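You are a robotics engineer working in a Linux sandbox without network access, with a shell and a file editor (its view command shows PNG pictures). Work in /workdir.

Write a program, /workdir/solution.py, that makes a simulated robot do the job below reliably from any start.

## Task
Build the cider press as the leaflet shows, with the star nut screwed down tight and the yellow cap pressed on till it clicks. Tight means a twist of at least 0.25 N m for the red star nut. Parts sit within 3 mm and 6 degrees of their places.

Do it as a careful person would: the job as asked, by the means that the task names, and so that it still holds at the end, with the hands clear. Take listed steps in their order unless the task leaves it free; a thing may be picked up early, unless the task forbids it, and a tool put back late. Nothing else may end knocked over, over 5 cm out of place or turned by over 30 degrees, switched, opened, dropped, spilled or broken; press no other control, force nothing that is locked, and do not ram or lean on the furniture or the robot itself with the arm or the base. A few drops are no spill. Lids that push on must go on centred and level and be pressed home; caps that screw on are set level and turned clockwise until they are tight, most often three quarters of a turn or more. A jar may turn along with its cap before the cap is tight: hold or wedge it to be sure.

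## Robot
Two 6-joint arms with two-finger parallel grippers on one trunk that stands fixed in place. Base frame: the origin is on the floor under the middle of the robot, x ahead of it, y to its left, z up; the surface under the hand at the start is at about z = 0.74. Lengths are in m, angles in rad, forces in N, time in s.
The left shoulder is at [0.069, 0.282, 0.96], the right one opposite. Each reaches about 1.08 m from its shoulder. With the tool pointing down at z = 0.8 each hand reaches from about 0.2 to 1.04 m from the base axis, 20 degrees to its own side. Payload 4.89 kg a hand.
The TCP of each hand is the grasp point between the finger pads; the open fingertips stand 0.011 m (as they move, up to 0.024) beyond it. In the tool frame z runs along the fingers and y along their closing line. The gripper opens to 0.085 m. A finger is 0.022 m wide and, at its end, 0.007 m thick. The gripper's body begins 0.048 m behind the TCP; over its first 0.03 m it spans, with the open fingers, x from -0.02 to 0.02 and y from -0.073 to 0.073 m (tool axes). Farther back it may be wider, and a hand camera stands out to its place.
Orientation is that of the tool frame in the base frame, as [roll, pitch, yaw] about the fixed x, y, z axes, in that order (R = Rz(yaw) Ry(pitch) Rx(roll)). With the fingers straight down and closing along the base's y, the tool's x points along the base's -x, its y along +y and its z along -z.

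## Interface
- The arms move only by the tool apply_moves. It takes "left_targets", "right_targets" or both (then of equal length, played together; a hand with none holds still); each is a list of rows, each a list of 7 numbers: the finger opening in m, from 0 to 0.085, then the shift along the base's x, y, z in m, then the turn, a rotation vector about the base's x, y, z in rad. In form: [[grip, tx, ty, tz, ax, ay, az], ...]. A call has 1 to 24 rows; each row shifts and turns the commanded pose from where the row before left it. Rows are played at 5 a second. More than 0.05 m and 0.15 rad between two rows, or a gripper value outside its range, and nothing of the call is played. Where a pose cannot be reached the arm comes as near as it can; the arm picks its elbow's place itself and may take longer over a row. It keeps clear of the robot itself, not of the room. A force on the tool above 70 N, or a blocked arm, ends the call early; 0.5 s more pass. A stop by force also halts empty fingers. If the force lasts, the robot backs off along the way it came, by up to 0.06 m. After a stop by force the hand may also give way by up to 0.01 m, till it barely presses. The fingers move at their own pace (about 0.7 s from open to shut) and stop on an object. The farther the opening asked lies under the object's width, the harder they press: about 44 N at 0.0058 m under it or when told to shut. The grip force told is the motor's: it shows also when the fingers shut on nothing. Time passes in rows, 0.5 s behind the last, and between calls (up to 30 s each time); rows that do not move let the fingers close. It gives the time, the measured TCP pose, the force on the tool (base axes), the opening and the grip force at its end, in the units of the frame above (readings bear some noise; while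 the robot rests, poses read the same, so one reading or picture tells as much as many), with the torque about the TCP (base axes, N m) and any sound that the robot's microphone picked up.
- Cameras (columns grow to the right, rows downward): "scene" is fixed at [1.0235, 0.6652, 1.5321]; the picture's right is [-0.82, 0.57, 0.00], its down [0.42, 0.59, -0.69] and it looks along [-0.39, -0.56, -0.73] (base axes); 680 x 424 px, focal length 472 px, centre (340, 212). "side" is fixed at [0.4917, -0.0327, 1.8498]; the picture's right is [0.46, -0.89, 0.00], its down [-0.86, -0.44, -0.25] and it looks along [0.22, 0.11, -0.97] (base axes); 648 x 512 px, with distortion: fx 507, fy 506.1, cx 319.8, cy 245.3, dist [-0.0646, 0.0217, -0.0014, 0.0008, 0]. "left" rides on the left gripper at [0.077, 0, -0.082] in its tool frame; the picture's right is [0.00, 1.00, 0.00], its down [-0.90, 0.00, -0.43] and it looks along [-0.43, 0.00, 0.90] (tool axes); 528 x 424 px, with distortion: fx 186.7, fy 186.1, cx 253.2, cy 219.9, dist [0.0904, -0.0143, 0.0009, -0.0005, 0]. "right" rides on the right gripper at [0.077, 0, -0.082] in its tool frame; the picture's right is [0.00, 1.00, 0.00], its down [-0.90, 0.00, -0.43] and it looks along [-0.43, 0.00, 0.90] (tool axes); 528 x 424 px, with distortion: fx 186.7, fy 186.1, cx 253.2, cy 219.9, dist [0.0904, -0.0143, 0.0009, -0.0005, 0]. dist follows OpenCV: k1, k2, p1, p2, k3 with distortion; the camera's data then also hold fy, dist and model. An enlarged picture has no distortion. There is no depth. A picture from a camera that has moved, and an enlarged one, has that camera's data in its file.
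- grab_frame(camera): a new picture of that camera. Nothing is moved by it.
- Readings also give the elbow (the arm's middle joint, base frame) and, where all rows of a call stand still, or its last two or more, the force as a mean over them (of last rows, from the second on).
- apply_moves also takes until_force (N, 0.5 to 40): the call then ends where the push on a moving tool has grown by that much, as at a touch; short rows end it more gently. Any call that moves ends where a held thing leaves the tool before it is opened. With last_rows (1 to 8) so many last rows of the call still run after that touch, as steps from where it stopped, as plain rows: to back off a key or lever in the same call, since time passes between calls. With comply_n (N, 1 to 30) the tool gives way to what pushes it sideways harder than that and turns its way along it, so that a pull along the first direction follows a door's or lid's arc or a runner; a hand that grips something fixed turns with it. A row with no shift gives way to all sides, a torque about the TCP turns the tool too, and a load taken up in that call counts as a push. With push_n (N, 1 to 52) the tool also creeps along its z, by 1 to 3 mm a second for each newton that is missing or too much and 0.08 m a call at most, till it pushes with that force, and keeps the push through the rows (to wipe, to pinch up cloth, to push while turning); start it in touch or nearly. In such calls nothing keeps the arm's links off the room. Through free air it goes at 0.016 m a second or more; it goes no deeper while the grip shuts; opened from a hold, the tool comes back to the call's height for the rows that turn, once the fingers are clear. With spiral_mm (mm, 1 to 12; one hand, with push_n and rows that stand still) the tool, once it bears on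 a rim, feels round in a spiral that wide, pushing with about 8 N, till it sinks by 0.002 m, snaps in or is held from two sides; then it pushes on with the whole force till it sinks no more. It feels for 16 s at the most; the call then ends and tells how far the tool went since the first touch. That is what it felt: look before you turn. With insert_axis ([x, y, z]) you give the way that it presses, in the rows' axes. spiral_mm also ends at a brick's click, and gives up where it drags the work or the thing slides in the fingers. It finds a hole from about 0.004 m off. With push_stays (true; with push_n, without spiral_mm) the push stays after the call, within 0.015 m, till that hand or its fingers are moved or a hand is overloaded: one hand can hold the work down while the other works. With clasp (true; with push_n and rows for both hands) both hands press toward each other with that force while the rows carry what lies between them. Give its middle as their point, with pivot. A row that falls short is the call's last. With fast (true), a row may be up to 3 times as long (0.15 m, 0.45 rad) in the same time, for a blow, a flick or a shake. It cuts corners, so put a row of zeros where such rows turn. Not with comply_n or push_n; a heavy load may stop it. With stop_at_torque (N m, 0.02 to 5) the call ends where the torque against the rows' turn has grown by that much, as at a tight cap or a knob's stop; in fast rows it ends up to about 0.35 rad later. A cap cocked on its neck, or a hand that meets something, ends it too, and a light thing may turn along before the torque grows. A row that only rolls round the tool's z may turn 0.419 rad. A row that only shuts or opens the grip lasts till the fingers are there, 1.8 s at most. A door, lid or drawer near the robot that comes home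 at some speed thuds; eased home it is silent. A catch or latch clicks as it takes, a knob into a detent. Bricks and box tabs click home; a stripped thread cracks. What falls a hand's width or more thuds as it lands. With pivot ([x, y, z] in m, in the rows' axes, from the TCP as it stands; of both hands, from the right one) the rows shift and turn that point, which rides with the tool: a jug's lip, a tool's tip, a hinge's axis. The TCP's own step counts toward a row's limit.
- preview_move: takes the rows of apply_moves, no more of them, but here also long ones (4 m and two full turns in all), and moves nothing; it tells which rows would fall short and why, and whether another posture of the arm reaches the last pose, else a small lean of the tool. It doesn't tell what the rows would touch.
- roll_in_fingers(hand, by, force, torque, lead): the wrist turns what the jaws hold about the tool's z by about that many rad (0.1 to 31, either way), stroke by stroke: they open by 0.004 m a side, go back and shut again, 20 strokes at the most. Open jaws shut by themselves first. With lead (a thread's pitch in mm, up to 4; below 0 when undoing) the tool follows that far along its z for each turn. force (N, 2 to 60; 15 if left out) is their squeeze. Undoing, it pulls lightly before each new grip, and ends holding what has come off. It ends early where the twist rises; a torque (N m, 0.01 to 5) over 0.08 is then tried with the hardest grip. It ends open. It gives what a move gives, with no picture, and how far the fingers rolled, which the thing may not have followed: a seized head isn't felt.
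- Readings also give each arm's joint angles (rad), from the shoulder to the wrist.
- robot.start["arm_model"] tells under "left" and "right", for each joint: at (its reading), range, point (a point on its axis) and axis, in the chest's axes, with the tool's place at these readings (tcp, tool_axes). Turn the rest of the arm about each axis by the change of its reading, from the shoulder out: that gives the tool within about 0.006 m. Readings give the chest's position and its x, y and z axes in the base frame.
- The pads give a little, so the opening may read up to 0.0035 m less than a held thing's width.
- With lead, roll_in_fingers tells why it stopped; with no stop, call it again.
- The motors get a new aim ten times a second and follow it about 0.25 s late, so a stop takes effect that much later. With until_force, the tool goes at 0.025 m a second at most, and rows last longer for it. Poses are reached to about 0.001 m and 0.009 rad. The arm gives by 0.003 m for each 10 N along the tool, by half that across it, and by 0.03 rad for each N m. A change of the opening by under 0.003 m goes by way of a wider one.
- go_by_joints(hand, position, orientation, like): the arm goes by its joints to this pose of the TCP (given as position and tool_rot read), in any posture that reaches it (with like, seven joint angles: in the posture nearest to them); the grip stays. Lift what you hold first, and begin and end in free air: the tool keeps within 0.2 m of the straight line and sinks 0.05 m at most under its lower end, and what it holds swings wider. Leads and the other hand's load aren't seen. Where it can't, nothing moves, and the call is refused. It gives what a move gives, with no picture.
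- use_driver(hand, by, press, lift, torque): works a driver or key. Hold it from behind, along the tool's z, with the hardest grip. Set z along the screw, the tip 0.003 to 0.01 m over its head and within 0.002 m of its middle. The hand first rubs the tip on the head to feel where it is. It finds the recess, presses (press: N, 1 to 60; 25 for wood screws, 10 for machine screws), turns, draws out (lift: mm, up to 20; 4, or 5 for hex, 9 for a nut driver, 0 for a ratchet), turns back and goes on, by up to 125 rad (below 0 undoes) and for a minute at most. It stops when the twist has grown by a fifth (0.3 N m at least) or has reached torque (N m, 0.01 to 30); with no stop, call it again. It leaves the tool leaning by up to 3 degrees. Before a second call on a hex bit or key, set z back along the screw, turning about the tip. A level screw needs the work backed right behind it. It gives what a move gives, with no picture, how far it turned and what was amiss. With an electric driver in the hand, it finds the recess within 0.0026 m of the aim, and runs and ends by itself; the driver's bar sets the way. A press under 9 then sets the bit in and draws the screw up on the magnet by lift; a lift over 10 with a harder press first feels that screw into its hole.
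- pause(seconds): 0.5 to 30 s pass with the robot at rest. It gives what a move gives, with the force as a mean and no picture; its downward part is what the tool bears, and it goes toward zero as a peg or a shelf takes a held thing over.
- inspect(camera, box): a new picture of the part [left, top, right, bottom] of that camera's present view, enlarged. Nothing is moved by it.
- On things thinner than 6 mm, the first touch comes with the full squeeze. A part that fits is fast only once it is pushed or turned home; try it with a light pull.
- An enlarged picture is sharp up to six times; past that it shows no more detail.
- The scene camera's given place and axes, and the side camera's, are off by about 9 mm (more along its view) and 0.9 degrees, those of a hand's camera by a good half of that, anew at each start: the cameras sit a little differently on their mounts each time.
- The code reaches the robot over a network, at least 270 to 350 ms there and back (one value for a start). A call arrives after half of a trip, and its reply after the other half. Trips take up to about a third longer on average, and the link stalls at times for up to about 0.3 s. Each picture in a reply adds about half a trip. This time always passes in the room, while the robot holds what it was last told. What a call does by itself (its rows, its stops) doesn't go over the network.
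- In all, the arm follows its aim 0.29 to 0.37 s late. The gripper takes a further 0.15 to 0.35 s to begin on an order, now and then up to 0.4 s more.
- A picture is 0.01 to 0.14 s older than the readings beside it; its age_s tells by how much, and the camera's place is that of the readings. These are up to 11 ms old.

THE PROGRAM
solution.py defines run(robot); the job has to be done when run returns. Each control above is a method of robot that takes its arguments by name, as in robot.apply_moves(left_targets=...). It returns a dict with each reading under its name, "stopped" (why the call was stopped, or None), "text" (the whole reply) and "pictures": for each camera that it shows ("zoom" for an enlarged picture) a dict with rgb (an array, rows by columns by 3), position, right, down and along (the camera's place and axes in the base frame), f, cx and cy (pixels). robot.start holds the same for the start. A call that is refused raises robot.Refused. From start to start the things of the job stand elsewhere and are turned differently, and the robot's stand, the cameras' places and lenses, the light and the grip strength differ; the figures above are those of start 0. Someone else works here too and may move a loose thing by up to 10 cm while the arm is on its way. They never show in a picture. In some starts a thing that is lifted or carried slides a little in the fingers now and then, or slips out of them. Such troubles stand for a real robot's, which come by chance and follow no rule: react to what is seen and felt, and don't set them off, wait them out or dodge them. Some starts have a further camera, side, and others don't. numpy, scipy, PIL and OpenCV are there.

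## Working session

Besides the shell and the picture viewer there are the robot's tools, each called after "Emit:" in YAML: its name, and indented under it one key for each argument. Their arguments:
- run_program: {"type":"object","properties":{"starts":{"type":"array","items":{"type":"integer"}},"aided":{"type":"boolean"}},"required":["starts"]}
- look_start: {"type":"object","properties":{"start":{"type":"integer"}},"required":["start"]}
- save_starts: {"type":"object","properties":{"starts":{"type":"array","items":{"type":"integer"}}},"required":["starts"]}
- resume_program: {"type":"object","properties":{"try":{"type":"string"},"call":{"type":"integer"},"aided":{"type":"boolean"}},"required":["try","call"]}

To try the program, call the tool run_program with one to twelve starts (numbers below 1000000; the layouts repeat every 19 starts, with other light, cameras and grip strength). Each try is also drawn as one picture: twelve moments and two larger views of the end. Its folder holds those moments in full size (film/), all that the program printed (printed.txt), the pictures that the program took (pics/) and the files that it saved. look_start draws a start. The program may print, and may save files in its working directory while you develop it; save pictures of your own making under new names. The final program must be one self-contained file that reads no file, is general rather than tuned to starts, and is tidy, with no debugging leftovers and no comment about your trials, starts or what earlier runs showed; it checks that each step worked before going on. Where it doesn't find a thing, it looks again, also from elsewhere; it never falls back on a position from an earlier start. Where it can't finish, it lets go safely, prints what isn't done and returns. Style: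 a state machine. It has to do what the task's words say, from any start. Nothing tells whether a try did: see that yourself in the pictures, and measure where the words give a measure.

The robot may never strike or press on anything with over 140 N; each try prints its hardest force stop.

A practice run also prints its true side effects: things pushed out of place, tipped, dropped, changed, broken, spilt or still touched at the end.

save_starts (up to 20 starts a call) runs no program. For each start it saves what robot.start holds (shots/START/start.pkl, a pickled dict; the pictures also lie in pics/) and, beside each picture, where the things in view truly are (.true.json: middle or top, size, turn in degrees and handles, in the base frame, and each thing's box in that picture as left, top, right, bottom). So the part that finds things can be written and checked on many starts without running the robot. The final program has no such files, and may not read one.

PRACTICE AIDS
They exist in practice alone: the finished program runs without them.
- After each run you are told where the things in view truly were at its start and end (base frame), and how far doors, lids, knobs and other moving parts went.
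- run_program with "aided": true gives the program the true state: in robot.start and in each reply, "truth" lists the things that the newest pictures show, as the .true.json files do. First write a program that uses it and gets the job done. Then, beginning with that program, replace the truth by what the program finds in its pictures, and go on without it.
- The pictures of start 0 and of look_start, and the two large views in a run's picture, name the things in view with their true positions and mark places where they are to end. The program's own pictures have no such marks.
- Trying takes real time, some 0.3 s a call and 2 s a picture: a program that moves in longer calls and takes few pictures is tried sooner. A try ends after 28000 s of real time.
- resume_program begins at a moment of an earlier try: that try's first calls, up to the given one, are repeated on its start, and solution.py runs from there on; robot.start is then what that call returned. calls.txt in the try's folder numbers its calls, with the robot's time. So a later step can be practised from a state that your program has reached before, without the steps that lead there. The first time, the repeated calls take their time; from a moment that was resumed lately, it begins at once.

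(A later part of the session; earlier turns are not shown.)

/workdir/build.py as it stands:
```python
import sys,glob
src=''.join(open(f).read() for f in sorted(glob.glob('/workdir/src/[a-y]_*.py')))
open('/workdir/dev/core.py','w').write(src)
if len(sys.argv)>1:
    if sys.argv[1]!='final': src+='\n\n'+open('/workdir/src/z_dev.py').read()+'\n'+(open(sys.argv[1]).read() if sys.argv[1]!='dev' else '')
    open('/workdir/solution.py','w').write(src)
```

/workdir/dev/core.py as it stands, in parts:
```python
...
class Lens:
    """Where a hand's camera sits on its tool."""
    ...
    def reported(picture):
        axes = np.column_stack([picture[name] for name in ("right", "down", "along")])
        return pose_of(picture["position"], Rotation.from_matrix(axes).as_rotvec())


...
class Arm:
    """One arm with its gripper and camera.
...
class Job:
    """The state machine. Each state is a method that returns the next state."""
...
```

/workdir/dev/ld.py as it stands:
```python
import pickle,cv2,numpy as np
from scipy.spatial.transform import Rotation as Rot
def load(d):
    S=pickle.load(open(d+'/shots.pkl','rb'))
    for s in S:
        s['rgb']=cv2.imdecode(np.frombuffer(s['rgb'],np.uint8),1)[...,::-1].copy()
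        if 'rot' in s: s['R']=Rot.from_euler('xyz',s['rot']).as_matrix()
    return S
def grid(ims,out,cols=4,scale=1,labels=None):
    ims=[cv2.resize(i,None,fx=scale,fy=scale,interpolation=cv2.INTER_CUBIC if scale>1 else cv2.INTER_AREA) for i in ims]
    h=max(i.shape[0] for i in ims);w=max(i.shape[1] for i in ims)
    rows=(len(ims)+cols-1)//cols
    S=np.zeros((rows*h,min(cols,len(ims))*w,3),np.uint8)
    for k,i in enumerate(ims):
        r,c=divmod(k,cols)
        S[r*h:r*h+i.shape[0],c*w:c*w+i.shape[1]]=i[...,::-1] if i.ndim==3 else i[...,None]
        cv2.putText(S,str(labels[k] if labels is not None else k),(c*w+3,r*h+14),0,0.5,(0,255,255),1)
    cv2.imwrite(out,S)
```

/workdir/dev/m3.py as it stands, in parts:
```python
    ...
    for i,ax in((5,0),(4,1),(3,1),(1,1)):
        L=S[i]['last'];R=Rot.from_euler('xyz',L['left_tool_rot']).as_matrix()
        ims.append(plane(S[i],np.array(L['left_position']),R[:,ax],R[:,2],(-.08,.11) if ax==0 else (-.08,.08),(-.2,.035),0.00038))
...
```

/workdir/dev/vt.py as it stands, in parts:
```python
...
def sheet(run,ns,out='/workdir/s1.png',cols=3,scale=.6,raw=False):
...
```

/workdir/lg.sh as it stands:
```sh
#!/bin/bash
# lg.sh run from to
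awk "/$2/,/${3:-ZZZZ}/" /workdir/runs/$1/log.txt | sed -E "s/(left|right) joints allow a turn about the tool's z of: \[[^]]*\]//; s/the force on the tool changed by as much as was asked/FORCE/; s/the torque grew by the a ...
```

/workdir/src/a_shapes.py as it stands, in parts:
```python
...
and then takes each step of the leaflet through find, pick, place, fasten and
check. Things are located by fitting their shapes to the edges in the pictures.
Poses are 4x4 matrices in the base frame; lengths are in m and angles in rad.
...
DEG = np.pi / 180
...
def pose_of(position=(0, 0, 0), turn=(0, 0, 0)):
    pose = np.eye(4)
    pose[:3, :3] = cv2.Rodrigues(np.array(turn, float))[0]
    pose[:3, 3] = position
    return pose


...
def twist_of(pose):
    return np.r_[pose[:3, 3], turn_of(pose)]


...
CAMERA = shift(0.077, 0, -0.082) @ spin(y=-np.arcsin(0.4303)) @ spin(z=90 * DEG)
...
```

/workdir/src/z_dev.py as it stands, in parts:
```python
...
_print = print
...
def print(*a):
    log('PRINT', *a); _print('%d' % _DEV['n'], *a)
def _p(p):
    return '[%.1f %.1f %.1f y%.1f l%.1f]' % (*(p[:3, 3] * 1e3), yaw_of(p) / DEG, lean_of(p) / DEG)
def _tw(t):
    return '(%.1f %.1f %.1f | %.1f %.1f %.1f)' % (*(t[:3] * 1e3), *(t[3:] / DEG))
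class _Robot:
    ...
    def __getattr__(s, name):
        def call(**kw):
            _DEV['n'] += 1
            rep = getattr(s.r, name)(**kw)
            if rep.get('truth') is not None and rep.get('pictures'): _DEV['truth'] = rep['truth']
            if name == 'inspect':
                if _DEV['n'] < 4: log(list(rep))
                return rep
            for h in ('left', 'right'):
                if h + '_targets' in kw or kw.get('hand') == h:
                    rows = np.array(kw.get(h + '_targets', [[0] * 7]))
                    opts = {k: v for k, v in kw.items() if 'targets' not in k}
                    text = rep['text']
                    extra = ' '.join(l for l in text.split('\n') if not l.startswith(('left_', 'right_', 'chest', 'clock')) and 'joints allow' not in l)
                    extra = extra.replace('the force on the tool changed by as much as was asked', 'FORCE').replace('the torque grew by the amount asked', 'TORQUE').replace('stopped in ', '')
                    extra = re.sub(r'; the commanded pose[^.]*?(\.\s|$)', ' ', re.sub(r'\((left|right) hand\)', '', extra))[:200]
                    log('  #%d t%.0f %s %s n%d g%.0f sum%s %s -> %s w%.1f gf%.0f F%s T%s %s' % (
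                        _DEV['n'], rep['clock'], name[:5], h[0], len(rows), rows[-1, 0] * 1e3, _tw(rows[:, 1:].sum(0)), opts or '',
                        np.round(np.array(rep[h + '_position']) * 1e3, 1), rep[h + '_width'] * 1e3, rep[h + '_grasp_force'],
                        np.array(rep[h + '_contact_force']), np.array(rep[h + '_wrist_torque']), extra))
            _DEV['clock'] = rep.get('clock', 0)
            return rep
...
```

```bash
cd /workdir; cat > dev/t13.py <<'E'
from vt import *
import os
for s in sorted(map(int,os.listdir('/workdir/shots'))):
    if s<19: continue
    st=pickle.load(open(f'/workdir/shots/{s}/start.pkl','rb'))
    out=[]
    for h in ('left','right'):
        P=pose_of(st[h+'_position'],Rotation.from_euler('xyz',st[h+'_tool_rot']).as_rotvec())
        t=twist_of(inv(CAMERA)@inv(P)@Lens.reported(st['pictures'][h]))
        out.append((np.round(t[:3]*1e3,1),np.round(t[3:]/DEG,2),round(st['pictures'][h]['f']),st['pictures'][h]['rgb'].shape))
    print(s,*out)
print({k:v for k,v in st['pictures']['left'].items() if k!='rgb'})
print(st['text'][:3000])
E
cd dev; python3 t13.py; grep -h -A2 '== take_stock' ../runs/00[678]*/log.txt | grep "^\['("
```

```text
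19 (array([ 0. ,  1. , -0.1]), array([-0.03, -0.03, -0.04]), 187, (424, 528, 3)) (array([ 0.7, -0.3,  0.4]), array([-0.02, -0.11, -0.01]), 187, (424, 528, 3))
20 (array([-0.3, -0.3, -0.5]), array([ 0.07, -0.02,  0.  ]), 187, (424, 528, 3)) (array([-0.2,  0.3,  0.8]), array([ 0.08, -0.03,  0.  ]), 187, (424, 528, 3))
21 (array([-0.1, -0.2, -0.8]), array([ 0.07, -0.06,  0.04]), 187, (424, 528, 3)) (array([-0.6, -0.2,  0.6]), array([ 0.08, -0.02,  0.  ]), 187, (424, 528, 3))
24 (array([ 0.8, -0.3, -0.6]), array([0.11, 0.08, 0.11]), 187, (424, 528, 3)) (array([-0.6, -0.7,  0.3]), array([0.11, 0.1 , 0.07]), 187, (424, 528, 3))
25 (array([-0.1, -0.4, -1.2]), array([-0.01, -0.  , -0.11]), 187, (424, 528, 3)) (array([-0.6,  0.3,  0.5]), array([-0.04, -0.01, -0.01]), 187, (424, 528, 3))
27 (array([ 0.2,  1.1, -0.2]), array([-0.06,  0.04,  0.05]), 187, (424, 528, 3)) (array([ 0.8, -0.4,  0.1]), array([-0.04, -0.03,  0.09]), 187, (424, 528, 3))
32 (array([-0.6, -0.2, -1. ]), array([ 0.06, -0.  , -0.  ]), 187, (424, 528, 3)) (array([-0.5,  0.5,  0.4]), array([ 0.09,  0.05, -0.04]), 187, (424, 528, 3))
33 (array([-0.5, -0.5, -0.4]), array([-0.07,  0.02, -0.02]), 187, (424, 528, 3)) (array([-0.4,  0.3,  0.6]), array([-0.04,  0.04,  0.  ]), 187, (424, 528, 3))
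35 (array([ 0.8,  0.8, -0.4]), array([-0.06,  0.07, -0.07]), 187, (424, 528, 3)) (array([ 0.6, -0.4,  0.2]), array([-0.04,  0.06, -0.02]), 187, (424, 528, 3))
38 (array([ 0.9,  0.8, -0.3]), array([-0.03,  0.1 ,  0.02]), 187, (424, 528, 3)) (array([ 0.1, -0.9,  7.4]), array([-0.04,  0.02,  0.02]), 187, (424, 528, 3))
54 (array([ 0.3, -0.5, -0.7]), array([-0.01, -0.08, -0.05]), 187, (424, 528, 3)) (array([-0.8, -0.2,  0.6]), array([-0.02, -0.07, -0.1 ]), 187, (424, 528, 3))
{'position': array([0.45, 0.2 , 1.15]), 'right': array([-0.,  1., -0.]), 'down': array([0.9 , 0.  , 0.43]), 'along': array([ 0.43, -0.  , -0.9 ]), 'f': 186.7, 'cx': 253.2, 'cy': 219.9, 'fy': 186.1, 'dist': array([ 0.09, -0.01,  0.  , -0.  ,  0.  ]), 'model': 'radial', 'age_s': 0.025}
clock: 0.0
left_position: [0.5237, 0.2003, 1.071]
left_tool_rot: [-3.142, 0.0, 3.142]
left_contact_force: [0.2, 0.1, 0.0]
left_wrist_torque: [0.01, 0.04, 0.0]
left_width: 0.0854
left_grasp_force: 0.1
left_joint angles: [0.178, 0.023, 0.0, 1.731, 1.756, 1.571, 0.178]
left_elbow: [0.0667, 0.4121, 1.385]
right_position: [0.5087, -0.235, 1.0521]
right_tool_rot: [3.141, 0.0, 3.141]
right_contact_force: [0.0, -0.4, 1.0]
right_wrist_torque: [0.0, 0.0, 0.01]
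right_width: 0.0852
right_grasp_force: 0.1
right_joint angles: [0.112, -0.035, 0.0, 1.84, 1.805, 1.571, 0.112]
right_elbow: [0.0458, -0.4144, 1.3822]
chest position: [0.0002, 0.0, 0.96]
chest axes: [[1.0, 0.0, 0.0], [0.0, 1.0, 0.0], [0.0, 0.0, 1.0]]
['(-1.8 -7.1 -5.9 | -0.5 -0.1 -0.7)', '(1.1 2.7 -3.4 | 0.5 -0.3 -0.2)']
['(-2.8 3.6 -1.3 | -0.0 -0.3 0.2)', '(0.0 2.1 -5.5 | 0.4 -0.0 0.6)']
['(-3.0 -1.2 -5.0 | 0.4 0.4 0.2)', '(1.3 -2.2 7.6 | 0.3 0.1 -0.2)']
['(-2.3 2.9 0.5 | 0.6 -0.3 -0.2)', '(-2.8 -2.4 -6.2 | 0.6 0.5 -0.2)']
['(-3.9 3.4 4.2 | -0.8 0.2 -0.1)', '(-5.4 -1.8 -4.8 | 0.1 0.2 -0.3)']
['(6.2 4.0 -4.1 | 0.2 -0.3 0.5)', '(-0.6 2.0 2.7 | -0.1 -0.1 0.9)']
['(0.3 0.1 4.6 | -0.0 -0.1 0.0)', '(-4.4 3.5 1.3 | -0.4 0.2 -0.2)']
['(-5.1 3.9 10.2 | 0.1 -0.2 0.3)', '(-0.5 -4.6 -0.4 | 0.7 0.3 -0.4)']
['(0.8 -1.9 -1.8 | 0.2 -0.1 -0.2)', '(2.3 4.5 -4.5 | 0.1 -0.6 -0.2)']
['(2.2 -1.5 8.9 | -0.2 -0.3 -0.0)', '(3.8 6.7 -20.4 | -0.0 0.1 0.2)']
['(-1.4 -4.2 -1.0 | -0.1 -0.2 0.5)', '(-1.9 1.8 -0.3 | -0.3 -0.6 0.1)']
```

```bash
cd /workdir; cat > dev/x3.py <<'E'
_pic = Arm.picture
def _pp(s, pts):
    v = _pic(s, pts)
    _print(s.name, _p(s.pose), _tw(twist_of(inv(CAMERA) @ inv(s.pose) @ v.tool @ CAMERA)))
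    return v
Arm.picture = _pp
Job.take_stock = lambda s: None
E
python3 build.py dev/x3.py
```

```text
(no output)
```

Emit:
run_program:
  starts: [38]

```text
start 38: the program ran to its end; ended at 84 s after 32 calls; force stops 0; side effects: none; picture: runs/010_start38/film.png
truly, at the start (base frame, m): cider press pan middle [0.736, 0.096, 0.848], turned -86.0 degrees; slotted foot ring middle [0.518, 0.295, 0.748], turned 176.0 degrees; oak stave middle [0.671, 0.486, 0.796], turned -81.0 degrees; oak stave middle [0.678, 0.442, 0.796], turned -81.0 degrees; oak stave middle [0.684, 0.399, 0.796], turned -81.0 degrees; oak stave middle [0.691, 0.355, 0.796], turned -81.0 degrees; oak stave middle [0.698, 0.312, 0.796], turned -81.0 degrees; oak stave middle [0.724, 0.494, 0.796], turned -81.0 degrees; oak stave middle [0.731, 0.451, 0.796], turned -81.0 degrees; oak stave middle [0.738, 0.407, 0.796], turned -81.0 degrees; oak stave middle [0.745, 0.364, 0.796], turned -81.0 degrees; oak stave middle [0.751, 0.32, 0.796], turned -81.0 degrees; top hoop middle [0.776, -0.109, 0.748], turned -8.0 degrees; pressing plate middle [0.723, -0.366, 0.785], turned -106.0 degrees; pressure block middle [0.56, 0.042, 0.751], turned -119.0 degrees; thrust ring middle [0.562, -0.16, 0.745], turned 6.0 degrees
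truly, at the end (base frame, m): cider press pan middle [0.736, 0.096, 0.848], turned -86.0 degrees; slotted foot ring middle [0.518, 0.295, 0.748], turned 176.0 degrees; oak stave middle [0.671, 0.486, 0.796], turned -81.0 degrees; oak stave middle [0.678, 0.442, 0.796], turned -81.0 degrees; oak stave middle [0.684, 0.399, 0.796], turned -81.0 degrees; oak stave middle [0.691, 0.355, 0.796], turned -81.0 degrees; oak stave middle [0.698, 0.312, 0.796], turned -81.0 degrees; oak stave middle [0.724, 0.494, 0.796], turned -81.0 degrees; oak stave middle [0.731, 0.451, 0.796], turned -81.0 degrees; oak stave middle [0.738, 0.407, 0.796], turned -81.0 degrees; oak stave middle [0.745, 0.364, 0.796], turned -81.0 degrees; oak stave middle [0.751, 0.32, 0.796], turned -81.0 degrees; top hoop middle [0.776, -0.109, 0.748], turned -8.0 degrees; pressing plate middle [0.723, -0.366, 0.785], turned -106.0 degrees; pressure block middle [0.56, 0.042, 0.751], turned -119.0 degrees; thrust ring middle [0.562, -0.16, 0.745], turned 6.0 degrees
left [518.3 170.2 1141.2 y-1.3 l173.0] (1.0 1.2 -0.3 | -0.0 0.1 0.0)
right [519.3 -170.9 1141.1 y-0.6 l173.0] (0.4 -0.7 7.3 | -0.0 0.0 -0.1)
left [711.5 189.6 1160.0 y0.1 l168.5] (0.8 0.9 -0.2 | -0.1 -0.0 0.0)
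right [709.9 -190.3 1159.0 y1.0 l168.5] (0.3 -1.0 7.1 | -0.1 0.0 0.0)
left [728.6 470.0 1157.3 y-2.3 l168.9] (0.9 1.0 0.0 | -0.1 0.1 0.1)
right [729.1 -470.1 1160.6 y1.0 l168.5] (0.9 -0.9 7.3 | -0.1 0.0 0.0)
left [522.1 471.0 1140.6 y-3.5 l173.6] (0.9 0.8 -0.1 | 0.0 0.0 -0.0)
right [521.2 -468.0 1139.6 y5.1 l173.3] (0.0 -1.0 7.2 | -0.0 0.1 -0.0)
left [742.0 97.5 1069.0 y-40.6 l179.6] (1.2 0.5 -0.4 | -0.1 0.1 0.0)
left [720.7 103.8 1010.4 y-110.4 l174.4] (-0.6 1.1 0.3 | -0.1 0.0 -0.0)
left [672.0 117.2 986.8 y-15.4 l160.0] (1.0 0.6 -0.2 | -0.1 0.1 -0.0)
left [721.2 104.6 1008.1 y79.7 l174.6] (0.3 -0.5 -1.2 | 0.1 0.0 0.0)
22 calibration 0.83
right [725.2 79.1 1071.8 y-151.8 l179.7] (0.6 -0.9 7.3 | -0.1 0.1 -0.0)
right [728.1 87.9 1010.1 y-72.0 l174.6] (0.8 0.6 7.9 | -0.0 -0.1 0.0)
right [683.3 63.2 987.2 y27.8 l160.1] (0.8 -0.5 7.5 | 0.0 0.1 0.0)
right [728.6 87.3 1009.9 y122.4 l174.3] (-0.5 -0.5 7.5 | 0.0 0.0 0.0)
32 calibration 0.85
end t84 calls 32
```

```bash
cd /workdir; grep -n -B14 -A3 'PRINT stave' runs/008_start54/log.txt | cut -c1-210 | sed -E 's/ +/ /g'
```

```text
141- #94 fit FOOT s0.78 n269 [770.8 -36.9 786.6 y-92.4 l0.2] d(0.0 -0.1 0.0 | 0.0 -0.0 0.0) truth-fit [ 1.2 -1. -1.6] yaw -128.0 tilt 0
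142- #95 t254 apply l n2 g0 sum(0.1 -1.3 -6.1 | 0.7 -0.3 -0.1) -> [794.4 -95.1 912.8] w11.0 gf23 F[-0.6 -0.7 -0.6] T[ 0.03 0.02 -0.02] 
143- #96 t257 apply l n12 g0 sum(0.3 -0.3 -63.9 | 0.0 0.0 0.0) {'until_force': 6} -> [794.4 -95.8 892.9] w11.0 gf23 F[ 0.6 -0.2 -0.2] T[-0.01 -0.06 -0.03] row 12 : FORCE 
144- height -0.4 off (0.2 0.1 -0.4 | 0.3 -0.4 0.2)
145-== release stave #96 t257 cpu50
146- #97 t259 apply l n1 g21 sum(0.0 0.0 0.0 | 0.0 0.0 0.0) -> [794.5 -95.7 893. ] w21.2 gf0 F[-0.3 0.6 0. ] T[ 0.03 0. -0.01] 
147- #98 t261 apply l n5 g21 sum(0.0 0.0 50.0 | 0.0 0.0 -0.0) -> [794.1 -94.7 943.8] w21.2 gf0 F[-0.4 0.2 -0.3] T[0.03 0. 0.01] 
148-== check stave #98 t261 cpu50
149- #99 fit STAVE s0.78 n89 [804.5 -88.0 785.9 y-56.3 l0.3] d(-0.3 0.2 -0.5 | -0.4 0.3 0.1) truth-fit [ 1.3 -0.2 -0.9] yaw -56.0 tilt 0
150-== next_step stave #99 t261 cpu50
151-== pick stave #99 t261 cpu50
152- plan left tilt 30 w11 early 0.0
153- #100 t268 apply l n21 g21 sum(64.9 316.6 -43.9 | -9.8 8.4 -70.0) -> [858.9 221.3 898.9] w21.2 gf0 F[-0.4 -0.4 -0.2] T[-0.01 0.01 0.01] 
154- #101 fit RACK+8 s0.40 n871 [885.6 202.4 742.0 y52.8 l0.0] d(-0.5 1.1 0.3 | 0.0 -0.0 -0.1) 
155:PRINT stave: it is not where it was
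156-== recover stave #101 t268 cpu51
157- #102 t270 apply l n4 g21 sum(0.0 0.0 60.0 | -0.0 -0.0 -0.0) -> [859.7 220.5 958.4] w21.2 gf0 F[1. 0.4 0.6] T[ 0.04 -0.02 0.02] 
158-== find stave #102 t270 cpu51
--
362- #210 fit FOOT s0.70 n144 [770.3 -37.2 786.4 y-92.3 l0.3] d(0.2 -0.1 -0.0 | -0.0 0.0 -0.0) truth-fit [ 1.7 0.2 -1.4] yaw -128.0 tilt 0
363- #211 t494 apply l n2 g0 sum(0.1 -0.5 -6.0 | 0.2 -0.4 -0.3) -> [723.3 4.6 910.7] w10.8 gf23 F[ 0.1 0.2 -0.9] T[-0.02 0. 0.01] 
364- #212 t497 apply l n12 g0 sum(-0.4 0.6 -63.3 | 0.0 0.0 0.0) {'until_force': 6} -> [722.6 4.8 895.9] w10.8 gf23 F[ 0.5 -0.5 0.6] T[-0.04 0. -0.01] row 9 : FORCE 
365- height 4.0 off (0.1 -0.6 4.0 | 0.0 -0.2 -0.1)
366- #213 t499 apply l n7 g0 sum(0.1 -0.1 -49.0 | 0.0 0.0 0.0) {'until_force': 6} -> [723.2 4.4 895.7] w10.8 gf23 F[1.1 0.2 0. ] T[-0.04 -0.01 0.04] row 5 : FORCE 
367- height 3.8 off (0.3 -0.8 3.8 | 0.1 0.0 -0.1)
368- #214 t500 apply l n7 g0 sum(0.2 0.0 -49.0 | 0.0 0.0 0.0) {'until_force': 6} -> [723.3 4.5 895.5] w10.8 gf22 F[0.4 0.2 0.5] T[-0.06 0.01 -0.01] row 3 : FORCE 
369- height 3.6 off (0.4 -0.7 3.6 | 0.1 0.0 -0.1)
370- #215 t502 apply l n7 g0 sum(0.1 0.0 -49.0 | 0.0 0.0 0.0) {'until_force': 6} -> [723.4 4.5 895.2] w10.8 gf22 F[ 0.5 -0.2 -0.2] T[-0.06 0.01 0.02] row 5 : FORCE 
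371- height 3.2 off (0.4 -0.8 3.2 | 0.1 0.1 -0.1)
372- #216 t504 apply l n3 g0 sum(-0.6 0.8 16.8 | -0.1 -0.1 0.1) -> [723.3 5. 912.5] w11.3 gf23 F[-0.3 -0.9 -1.8] T[-0.1 0.01 0.02] 
373- #217 fit STAVE s0.46 n66 [735.6 13.1 807.4 y-56.4 l0.2] d(0.3 -0.2 -0.0 | 0.2 0.3 -0.2) truth-fit [-2.6 -2.3 -1.4] yaw -57.0 tilt 6
374- #217 fit STAVE s0.47 n66 [727.6 7.8 809.6 y-56.3 l7.2] d(-2.3 -0.1 -0.8 | 0.2 7.3 -0.3) truth-fit [ 0.3 -0.4 -3.2] yaw -57.0 tilt 6
375- #217 fit PAN+10 s0.32 n1066 [770.8 -37.4 741.3 y-92.7 l0.2] d(0.1 -0.3 0.2 | 0.1 -0.0 -0.3) truth-fit [ 0.8 0.2 -1.3] yaw -92.0 tilt 0
376:PRINT stave: the press is not where it was
377-== recover stave #217 t504 cpu76
378- #218 t506 apply l n1 g23 sum(0.0 0.0 0.0 | 0.0 0.0 0.0) -> [722.4 5.7 912.8] w23.2 gf0 F[-0.2 1.2 -0.1] T[0. 0.02 0.03] 
379- #219 t508 apply l n4 g23 sum(0.0 0.0 60.0 | -0.0 0.0 0.0) -> [723.2 5.3 971.7] w23.2 gf0 F[0. 0.1 0.4] T[0.02 0.01 0.01] 
```

```bash
cd /workdir; grep -B7 -A7 'PRINT pressure' runs/008_start20/log.txt | cut -c1-210 | sed -E 's/ +/ /g'; grep -A2 '== take_stock' runs/008_start20/log.txt | cut -c1-600; for s in 20 32 54; do echo; ./lg.sh 008_start$s '== tighten' '== release' | cut -c1-200; ./lg.sh 008_start$s '== press yel' '== finish' | cut -c1-260; done
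```

```text
 #256 t588 apply r n16 g44 sum(-321.9 -347.8 -17.6 | 3.7 14.3 -39.8) -> [ 399.6 -679.8 1158.7] w43.9 gf0 F[ 0. -0.6 -0.4] T[ 0.01 -0.01 -0.01] 
 #257 t591 apply l n13 g50 sum(217.0 -313.8 -183.1 | 0.0 -0.1 -56.8) -> [615.8 365.6 976.5] w50.1 gf0 F[-1.5 0.8 -0.6] T[0.02 0.02 0.02] 
 #258 t595 apply l n12 g50 sum(-100.9 -335.3 -161.4 | -0.0 -0.0 -43.1) -> [515.4 30.4 816.7] w50.1 gf0 F[ 0. -0.5 0.4] T[-0.01 -0.01 0.01] 
 #259 fit BLOCK s0.94 n150 [515.6 31.2 742.2 y108.9 l0.0] d(0.1 0.7 2.2 | -0.0 -0.0 0.2) truth-fit [ 0.4 0.8 -2.2] yaw 109.0 tilt 0
 #260 t596 apply l n1 g50 sum(0.2 0.8 -17.0 | 0.1 -0.0 0.1) -> [516.6 31.4 799. ] w50.1 gf0 F[0.3 1.2 0. ] T[-0.04 0. 0. ] 
 #261 t598 apply l n1 g50 sum(0.0 0.0 -27.0 | 0.0 0.0 0.0) {'until_force': 8} -> [516.1 31.6 772. ] w50.1 gf0 F[-0.9 0.5 -0.6] T[0. 0.01 0.02] 
 #262 t600 apply l n1 g0 sum(0.0 0.0 0.0 | 0.0 0.0 0.0) -> [516.1 31.6 772. ] w0.0 gf15 F[-0.4 0.3 -0.4] T[ 0.02 -0.02 0.03] 
PRINT pressure block: the fingers did not close on it
== recover pressure block #262 t600 cpu83
 #263 t603 apply l n1 g12 sum(0.0 0.0 0.0 | 0.0 0.0 0.0) -> [516.1 31.5 772.1] w12.0 gf0 F[ 0.5 -0.3 -0.6] T[-0.02 0.01 -0.01] 
 #264 t604 apply l n4 g12 sum(0.0 0.0 60.0 | 0.0 -0.0 0.0) -> [515.6 31.3 831.4] w12.0 gf0 F[-0.2 0.8 0.3] T[0.01 0.02 0.01] 
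== find pressure block #264 t604 cpu83
 #265 t607 apply l n9 g12 sum(0.0 -0.1 208.6 | -0.2 0.1 43.7) -> [ 516.1 31.1 1039.2] w12.0 gf0 F[ 0.1 -0.1 -0.1] T[0. 0.01 0. ] 
 #267 t612 apply l n16 g12 sum(-53.3 27.7 -5.2 | -13.9 -5.2 96.8) -> [ 462.6 59. 1034.7] w12.0 gf0 F[ 0.2 -0.4 0.3] T[ 0. -0.03 0. ] 
 #269 t617 apply l n15 g12 sum(0.1 -0.1 -0.4 | 18.9 -10.1 -106.5) -> [ 462.5 58.9 1034.9] w12.0 gf0 F[-0.1 -1.1 -0.2] T[0. 0.02 0.02] 
== take_stock   #32 t79 cpu15
[('PAN', '[719.2 19.3 741.0 y-67.9 l0.0]'), ('RACK', '[754.3 293.0 740.0 y71.2 l0.0]'), ('LEAFLET', '[932.0 -244.0 740.0 y-0.9 l0.0]'), ('STRAINER', '[534.6 -293.4 740.0 y-0.0 l0.0]'), ('FOOT', '[546.5 247.0 740.0 y13.2 l0.0]'), ('HOOP', '[711.1 -258.4 740.0 y68.2 l0.0]'), ('PLATE', '[584.6 -454.3 740.0 y-0.0 l0.0]'), ('BLOCK', '[515.6 30.5 740.0 y108.7 l0.0]'), ('THRUST', '[532.2 -91.5 740.0 y-0.0 l0.0]'), ('NUT', '[534.8 -189.8 740.0 y66.9 l0.0]'), ('CAP', None)]
['(-5.1 3.9 10.2 | 0.1 -0.2 0.3)', '(-0.5 -4.6 -0.4 | 0.7 0.3 -0.4)']

== tighten star nut #366 t845 cpu98
== release star nut #366 t845 cpu98

== tighten star nut #405 t939 cpu100
== release star nut #405 t939 cpu100
== press yellow cap #420 t977 cpu103
 #421 t980 l n12 g0 sum(0 0 -18.0 | 0 0 0) {'until_force': 5} -> [776.7 0.3 983.2] w19.8 gf36 F[0.9 0.8 0.5] T[ 0.04 -0.03 -0.04] row 7 : FORCE 
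 height 7.2 off (0.3 0.4 7.2 | 0 0 0.2)
 #422 t984 l n5 g0 sum(0 0 0 | 0 0 0) {'push_n': 20, 'spiral_mm': 3, 'insert_axis': [0, 0, -1]} -> [777.3 1. 975.1] w19.8 gf35 F[0.4 0.3 1.7] T[-0.11 0.03 -0.03] the left tool went since the first touch: [0.0008, 0.0011, -0.0079] heard: snap row 5 : it sank an
 #423 t986 l n5 g0 sum(0 0 0 | 0 0 0) {'push_n': 25} -> [777.1 1.1 975. ] w19.8 gf36 F[-2.6 2.6 23.7] T[ 0.02 0.11 -0.03] 
== release yellow cap #423 t986 cpu103
 #424 t988 l n1 g34 sum(0 0 0 | 0 0 0) -> [777.1 1.1 975. ] w33.6 gf0 F[ 0.4 -0.2 0.9] T[ 0. -0.04 0. ] 
 #425 t990 l n5 g34 sum(0 0 50.0 | 0 0 0) -> [ 777.2 0.9 1011.1] w33.6 gf0 F[-1.1 -0.3 0.3] T[0.01 0.01 0.03] 
== check yellow cap #425 t990 cpu103
 #426 fit CAP s0.76 n69 [776.5 0.7 947.4 y-27.4 l0.7] d(0 0.7 0.3 | -0.9 -0.6 0) 
== next_step yellow cap #426 t990 cpu103
== finish yellow cap #426 t990 cpu103

== tighten star nut #372 t858 cpu98
== release star nut #372 t858 cpu98
== press yellow cap #386 t889 cpu100
 #387 t893 l n12 g0 sum(0 0 -18.0 | 0 0 0) {'until_force': 5} -> [772. -37.3 977.9] w19.6 gf23 F[-0.1 -0.5 0.6] T[ 0.01 0.04 -0.02] row 12 : FORCE 
 height 0.3 off (-0.2 1.1 0.3 | 0 0.2 -0.1)
 #388 t900 l n5 g0 sum(0 0 0 | 0 0 0) {'push_n': 20, 'spiral_mm': 3, 'insert_axis': [0, 0, -1]} -> [771.3 -38.3 976.3] w19.6 gf23 F[-1. 0. 1.2] T[-0.05 0.03 0.02] the left tool went since the first touch: [-0.0008, -0.0008, -0.0015] heard: snap row 5 : it sank
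 #389 t902 l n5 g0 sum(0 0 0 | 0 0 0) {'push_n': 25} -> [771.6 -38.2 971.6] w19.6 gf23 F[-2. 0. 19.] T[-0.07 0.07 0.03] 
== release yellow cap #389 t902 cpu100
 #390 t904 l n1 g34 sum(0 0 0 | 0 0 0) -> [771.6 -38.2 971.5] w34.1 gf0 F[0.1 0.3 0.3] T[0. 0.04 0.02] 
 #391 t906 l n5 g34 sum(0 0 50.0 | 0 0 0) -> [ 771.2 -37. 1010.1] w34.1 gf0 F[ 0.5 -0.1 -0.9] T[ 0.03 0. -0.06] 
== check yellow cap #391 t906 cpu100
 #392 fit CAP s0.78 n69 [771.8 -38.1 945.6 y-31.9 l0.7] d(-0.3 0.5 -0.9 | -0.6 -0.7 0) 
== next_step yellow cap #392 t906 cpu100
== finish yellow cap #392 t906 cpu100
```

```bash
cd /workdir; python3 build.py; cd dev; cat > t14.py <<'E'
from vt import *
sheet('008_start54',[101,217,99,392],cols=2,scale=.75)
E
python3 t14.py; cat t9.py t10.py; grep -h 'fit' ../runs/008_start54/log.txt | awk '{print $3,$4}' | sed -E 's/\+[0-9]+/+/' | sort | awk '{a[$1]=a[$1]" "substr($2,3)} END{for(k in a) print k, a[k]}' | cut -c1-220
```

```text
from vt import *
import sys
def survey(run):
    F=[f for f in fits(run) if f['state']=='calibrate']
    pan=F[0]['start']; ns=sorted({f['views'][0][0] for f in F})
    Ls=[Lens(),Lens()]
    for k in (0,1):
        p,s=calibrate([getview(run,n,Ls[k]) for n in ns[4*k:4*k+4]],pan,[]); print(run,show(p),'%.2f'%s)
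    calls=[int(l.split()[0]) for l in open(f'/workdir/runs/{run}/calls.txt') if 'inspect' in l][:8]
    return [getview(run,n,Ls[k%2]) for k,n in enumerate(calls)],p
if __name__=='__main__':
    D={st:survey(f'006_start{st}') for st in (0,4,5,1,6,16)}
    pickle.dump(D,open('surveys.pkl','wb'))
    ims=[]
    for st in (4,6,16):
        P=Plan(D[st][0],.015); ims+= [np.ascontiguousarray((np.clip(np.exp(P.colours)-10,0,255)).astype(np.uint8).transpose(1,0,2)[::-1,::-1]),np.ascontiguousarray((P.likeness('iron')*255).astype(np.uint8).T[::-1,::-1])]
    grid(ims,'/workdir/s1.png',2,1.2)
from vt import *
import sys
D=pickle.load(open('surveys.pkl','rb')); ims=[]
_f=core.fit
def lf(*a,**k):
    f=_f(*a,**k); L.append('s%.2f(%.0f %.0f y%.0f)'%(f.score,*f.pose[:2,3]*1e3,yaw_of(f.pose)/DEG)); return f
core.fit=lf
for st,(V,pan) in D.items():
    t=time.time(); s,lp=Plan(V,0).leaflet(); print(st,'leaflet %.2f'%s,show(lp),'%.1fs'%(time.time()-t))
    plan=Plan(V,.015); scene=[(LEAFLET,lp)]
    for name,turns in (('PAN',1),('RACK',2),('FOOT',10),('HOOP',2),('PLATE',None),('BLOCK',2),('NUT',4),('THRUST',None),('STRAINER',None),('CAP',None)):
        L=[]; p=Plan(V,.05) if name=='PAN' else plan
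        body=B(name); period=2*np.pi/(turns or 1)
        angles = np.linspace(0, period, int(period * min(20, body.radius / 0.005)) if turns else 1, endpoint=False)
        ms=[m for m,_ in itertools.islice(p.seeds(body,angles,scene),5)]
        f=p.detect(body,turns,scene); scene.append((body,f.pose))
        if name=='RACK': scene+=[(STAVE,f.pose@s) for s in RACK_SLOTS]
        print('  ',name,'%.2f'%f.score,*['%.2f:%s'%(m,l if k<1 or float(l[1:5])>.5 else l[:5]) for k,(m,l) in enumerate(zip(ms,L))])
    im=(np.clip(np.exp(plan.colours)-10,0,255)).astype(np.uint8); m=plan.covered(scene); im[m^ndimage.binary_erosion(m)]=(0,255,0)
    ims.append(np.ascontiguousarray(im.transpose(1,0,2)[::-1,::-1]))
grid(ims,'/workdir/s1.png',3,1)
STRAINER  .84 .87 .87 .88
NUT  .63 .63 .64 .64 .64 .65 .66 .66 .66 .66 .67 .72
BLOCK  .79 .84 .84 .93
THRUST  .73 .76 .78 .82
RACK  .47 .50 .55 .55 .68
PLATE  .63 .85 .85 .90
FOOT  .55 .57 .60 .61 .67 .70 .71 .74 .75 .75 .76 .76 .76 .78 .78 .78 .78 .80 .80 .81 .81 .81 .83 .83 .83 .84 .86 .86
STAVE  .46 .47 .47 .52 .59 .60 .60 .61 .61 .62 .62 .62 .63 .64 .65 .65 .66 .66 .67 .67 .67 .69 .69 .69 .70 .70 .70 .71 .71 .71 .72 .72 .73 .73 .73 .75 .76 .77 .77 .78 .78 .78 .78 .79 .79 .79 .79 .79 .80 .80 .82 .85 .86 .
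HOOP  .40 .47 .48 .51 .63 .69
PAN  .72
RACK+  .40 .42 .43 .43 .45 .46 .56 .57 .60 .61 .64
PAN+  .32 .40 .41 .44 .50 .53 .55 .60 .61 .62 .63 .63 .65 .65 .66 .66 .66 .67 .67 .68 .69 .70 .71 .71 .72 .76 .76 .76 .76 .77 .79 .80
CAP  .75 .78 .86 .88
```

View /workdir/s1.png

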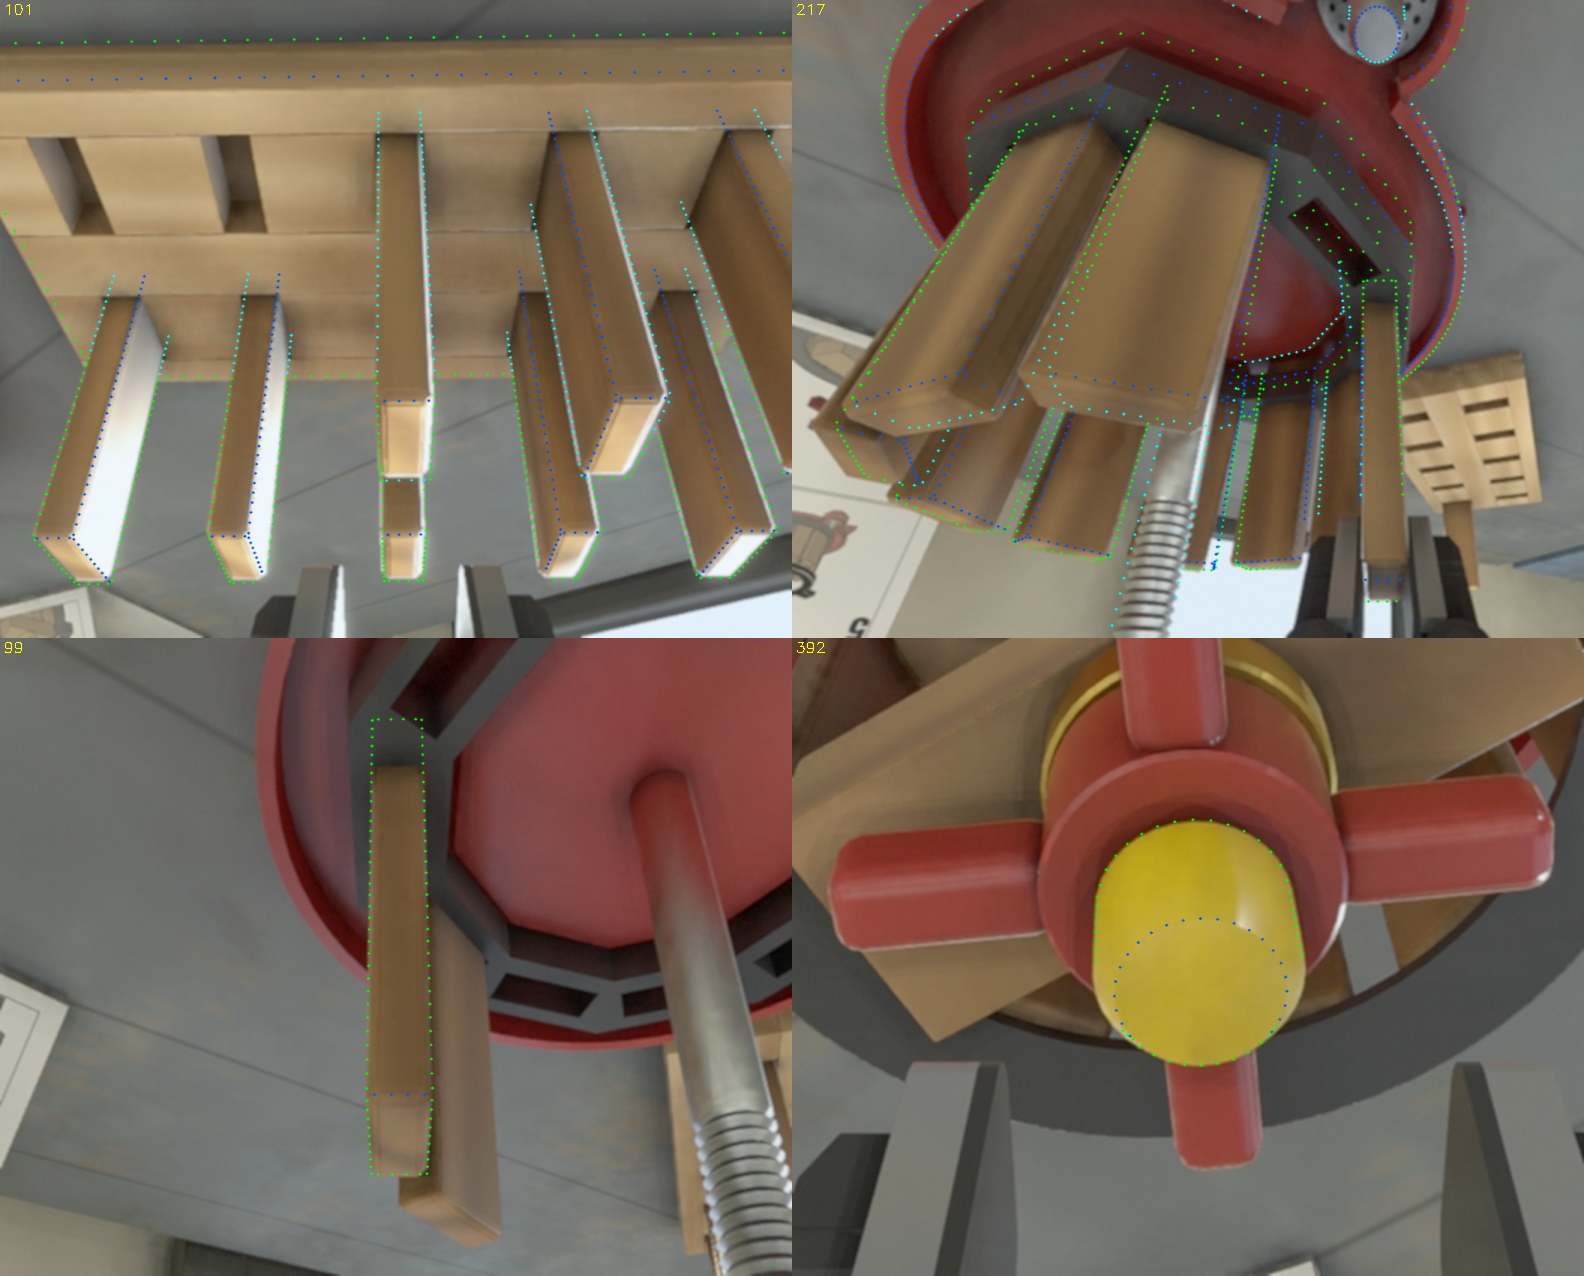

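```bash
cd /workdir; for f in $(grep -l 'lost what' runs/*/log.txt); do echo $f; grep -B4 'lost what' $f | cut -c1-330 | sed -E 's/ +/ /g'; done; grep -l 'left the tool' runs/*/*.txt
```

```text
runs/006_start1/log.txt
 #163 t388 apply l n1 g0 sum(0.0 0.0 0.0 | 0.0 0.0 0.0) -> [918.1 102.9 771.4] w19.9 gf21 F[-0.5 -0.9 0.1] T[-0.01 0.01 0.03] left joints allow a turn about the tool's z of: [2.793, -3.142]
 #164 t390 apply l n4 g0 sum(0.0 0.0 30.0 | -0.0 0.0 -0.0) -> [919.6 103.1 801.7] w19.9 gf21 F[ 0.3 0.9 -0.5] T[0.03 0.01 0. ] left joints allow a turn about the tool's z of: [2.793, -3.142]
== place yellow cap #164 t390 cpu35
 #165 t395 apply l n17 g0 sum(-204.2 -81.3 197.5 | -0.3 0.1 -7.6) -> [ 719.7 21.6 1027.9] w0.1 gf17 F[ 0.1 -0.1 -0.2] T[ 0. 0.01 -0.03] left joints allow a turn about the tool's z of: [2.793, -3.142] heard: thud stopped in row 16 (left hand): the held thing left the tool; the commanded pose is now the measured one
PRINT yellow cap: the left hand lost what it held
runs/008_start32/log.txt
 #284 t653 apply l n1 g0 sum(0.0 0.0 0.0 | 0.0 0.0 0.0) -> [583.6 -0.6 773.6] w35.8 gf36 F[ 0.2 0.4 -0.3] T[0.02 0.01 0. ] 
 #285 t655 apply l n4 g0 sum(0.0 0.0 30.0 | -0.0 -0.0 0.0) -> [583.5 -0.9 803.1] w35.8 gf36 F[ 1. 0.3 -1.1] T[0.02 0.03 0.01] 
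== place pressure block #285 t655 cpu83
 #286 t658 apply l n18 g0 sum(194.0 1.4 195.7 | 0.1 0.5 -20.3) -> [ 599.5 -4.9 1034.8] w0.0 gf29 F[-1.7 0. 1.5] T[ 0.04 -0.18 0.03] heard: thud row 10 : the held thing left the tool 
PRINT pressure block: the left hand lost what it held
--
 #314 t732 apply r n1 g0 sum(0.0 0.0 0.0 | 0.0 0.0 0.0) -> [ 551.3 -158.6 765.8] w34.0 gf36 F[-0.5 0.1 0.9] T[ 0.01 0.01 -0.02] 
 #315 t734 apply r n4 g0 sum(0.0 0.0 30.0 | 0.0 -0.0 -0.0) -> [ 550.9 -159.4 796.5] w34.0 gf0 F[-0.2 -0.4 -0.8] T[ 0.02 -0.01 -0.01] 
== place thrust ring #315 t734 cpu92
 #316 t735 apply r n20 g0 sum(225.7 160.5 196.7 | 0.4 0.2 -7.3) -> [ 551.2 -159.4 796.1] w0.1 gf29 F[ 0.4 0.2 -0.2] T[-0.01 0. 0.02] row 1 : the held thing left the tool 
PRINT thrust ring: the right hand lost what it held
runs/004_start13/printed.txt
runs/006_start1/log.txt
runs/008_start32/log.txt
```

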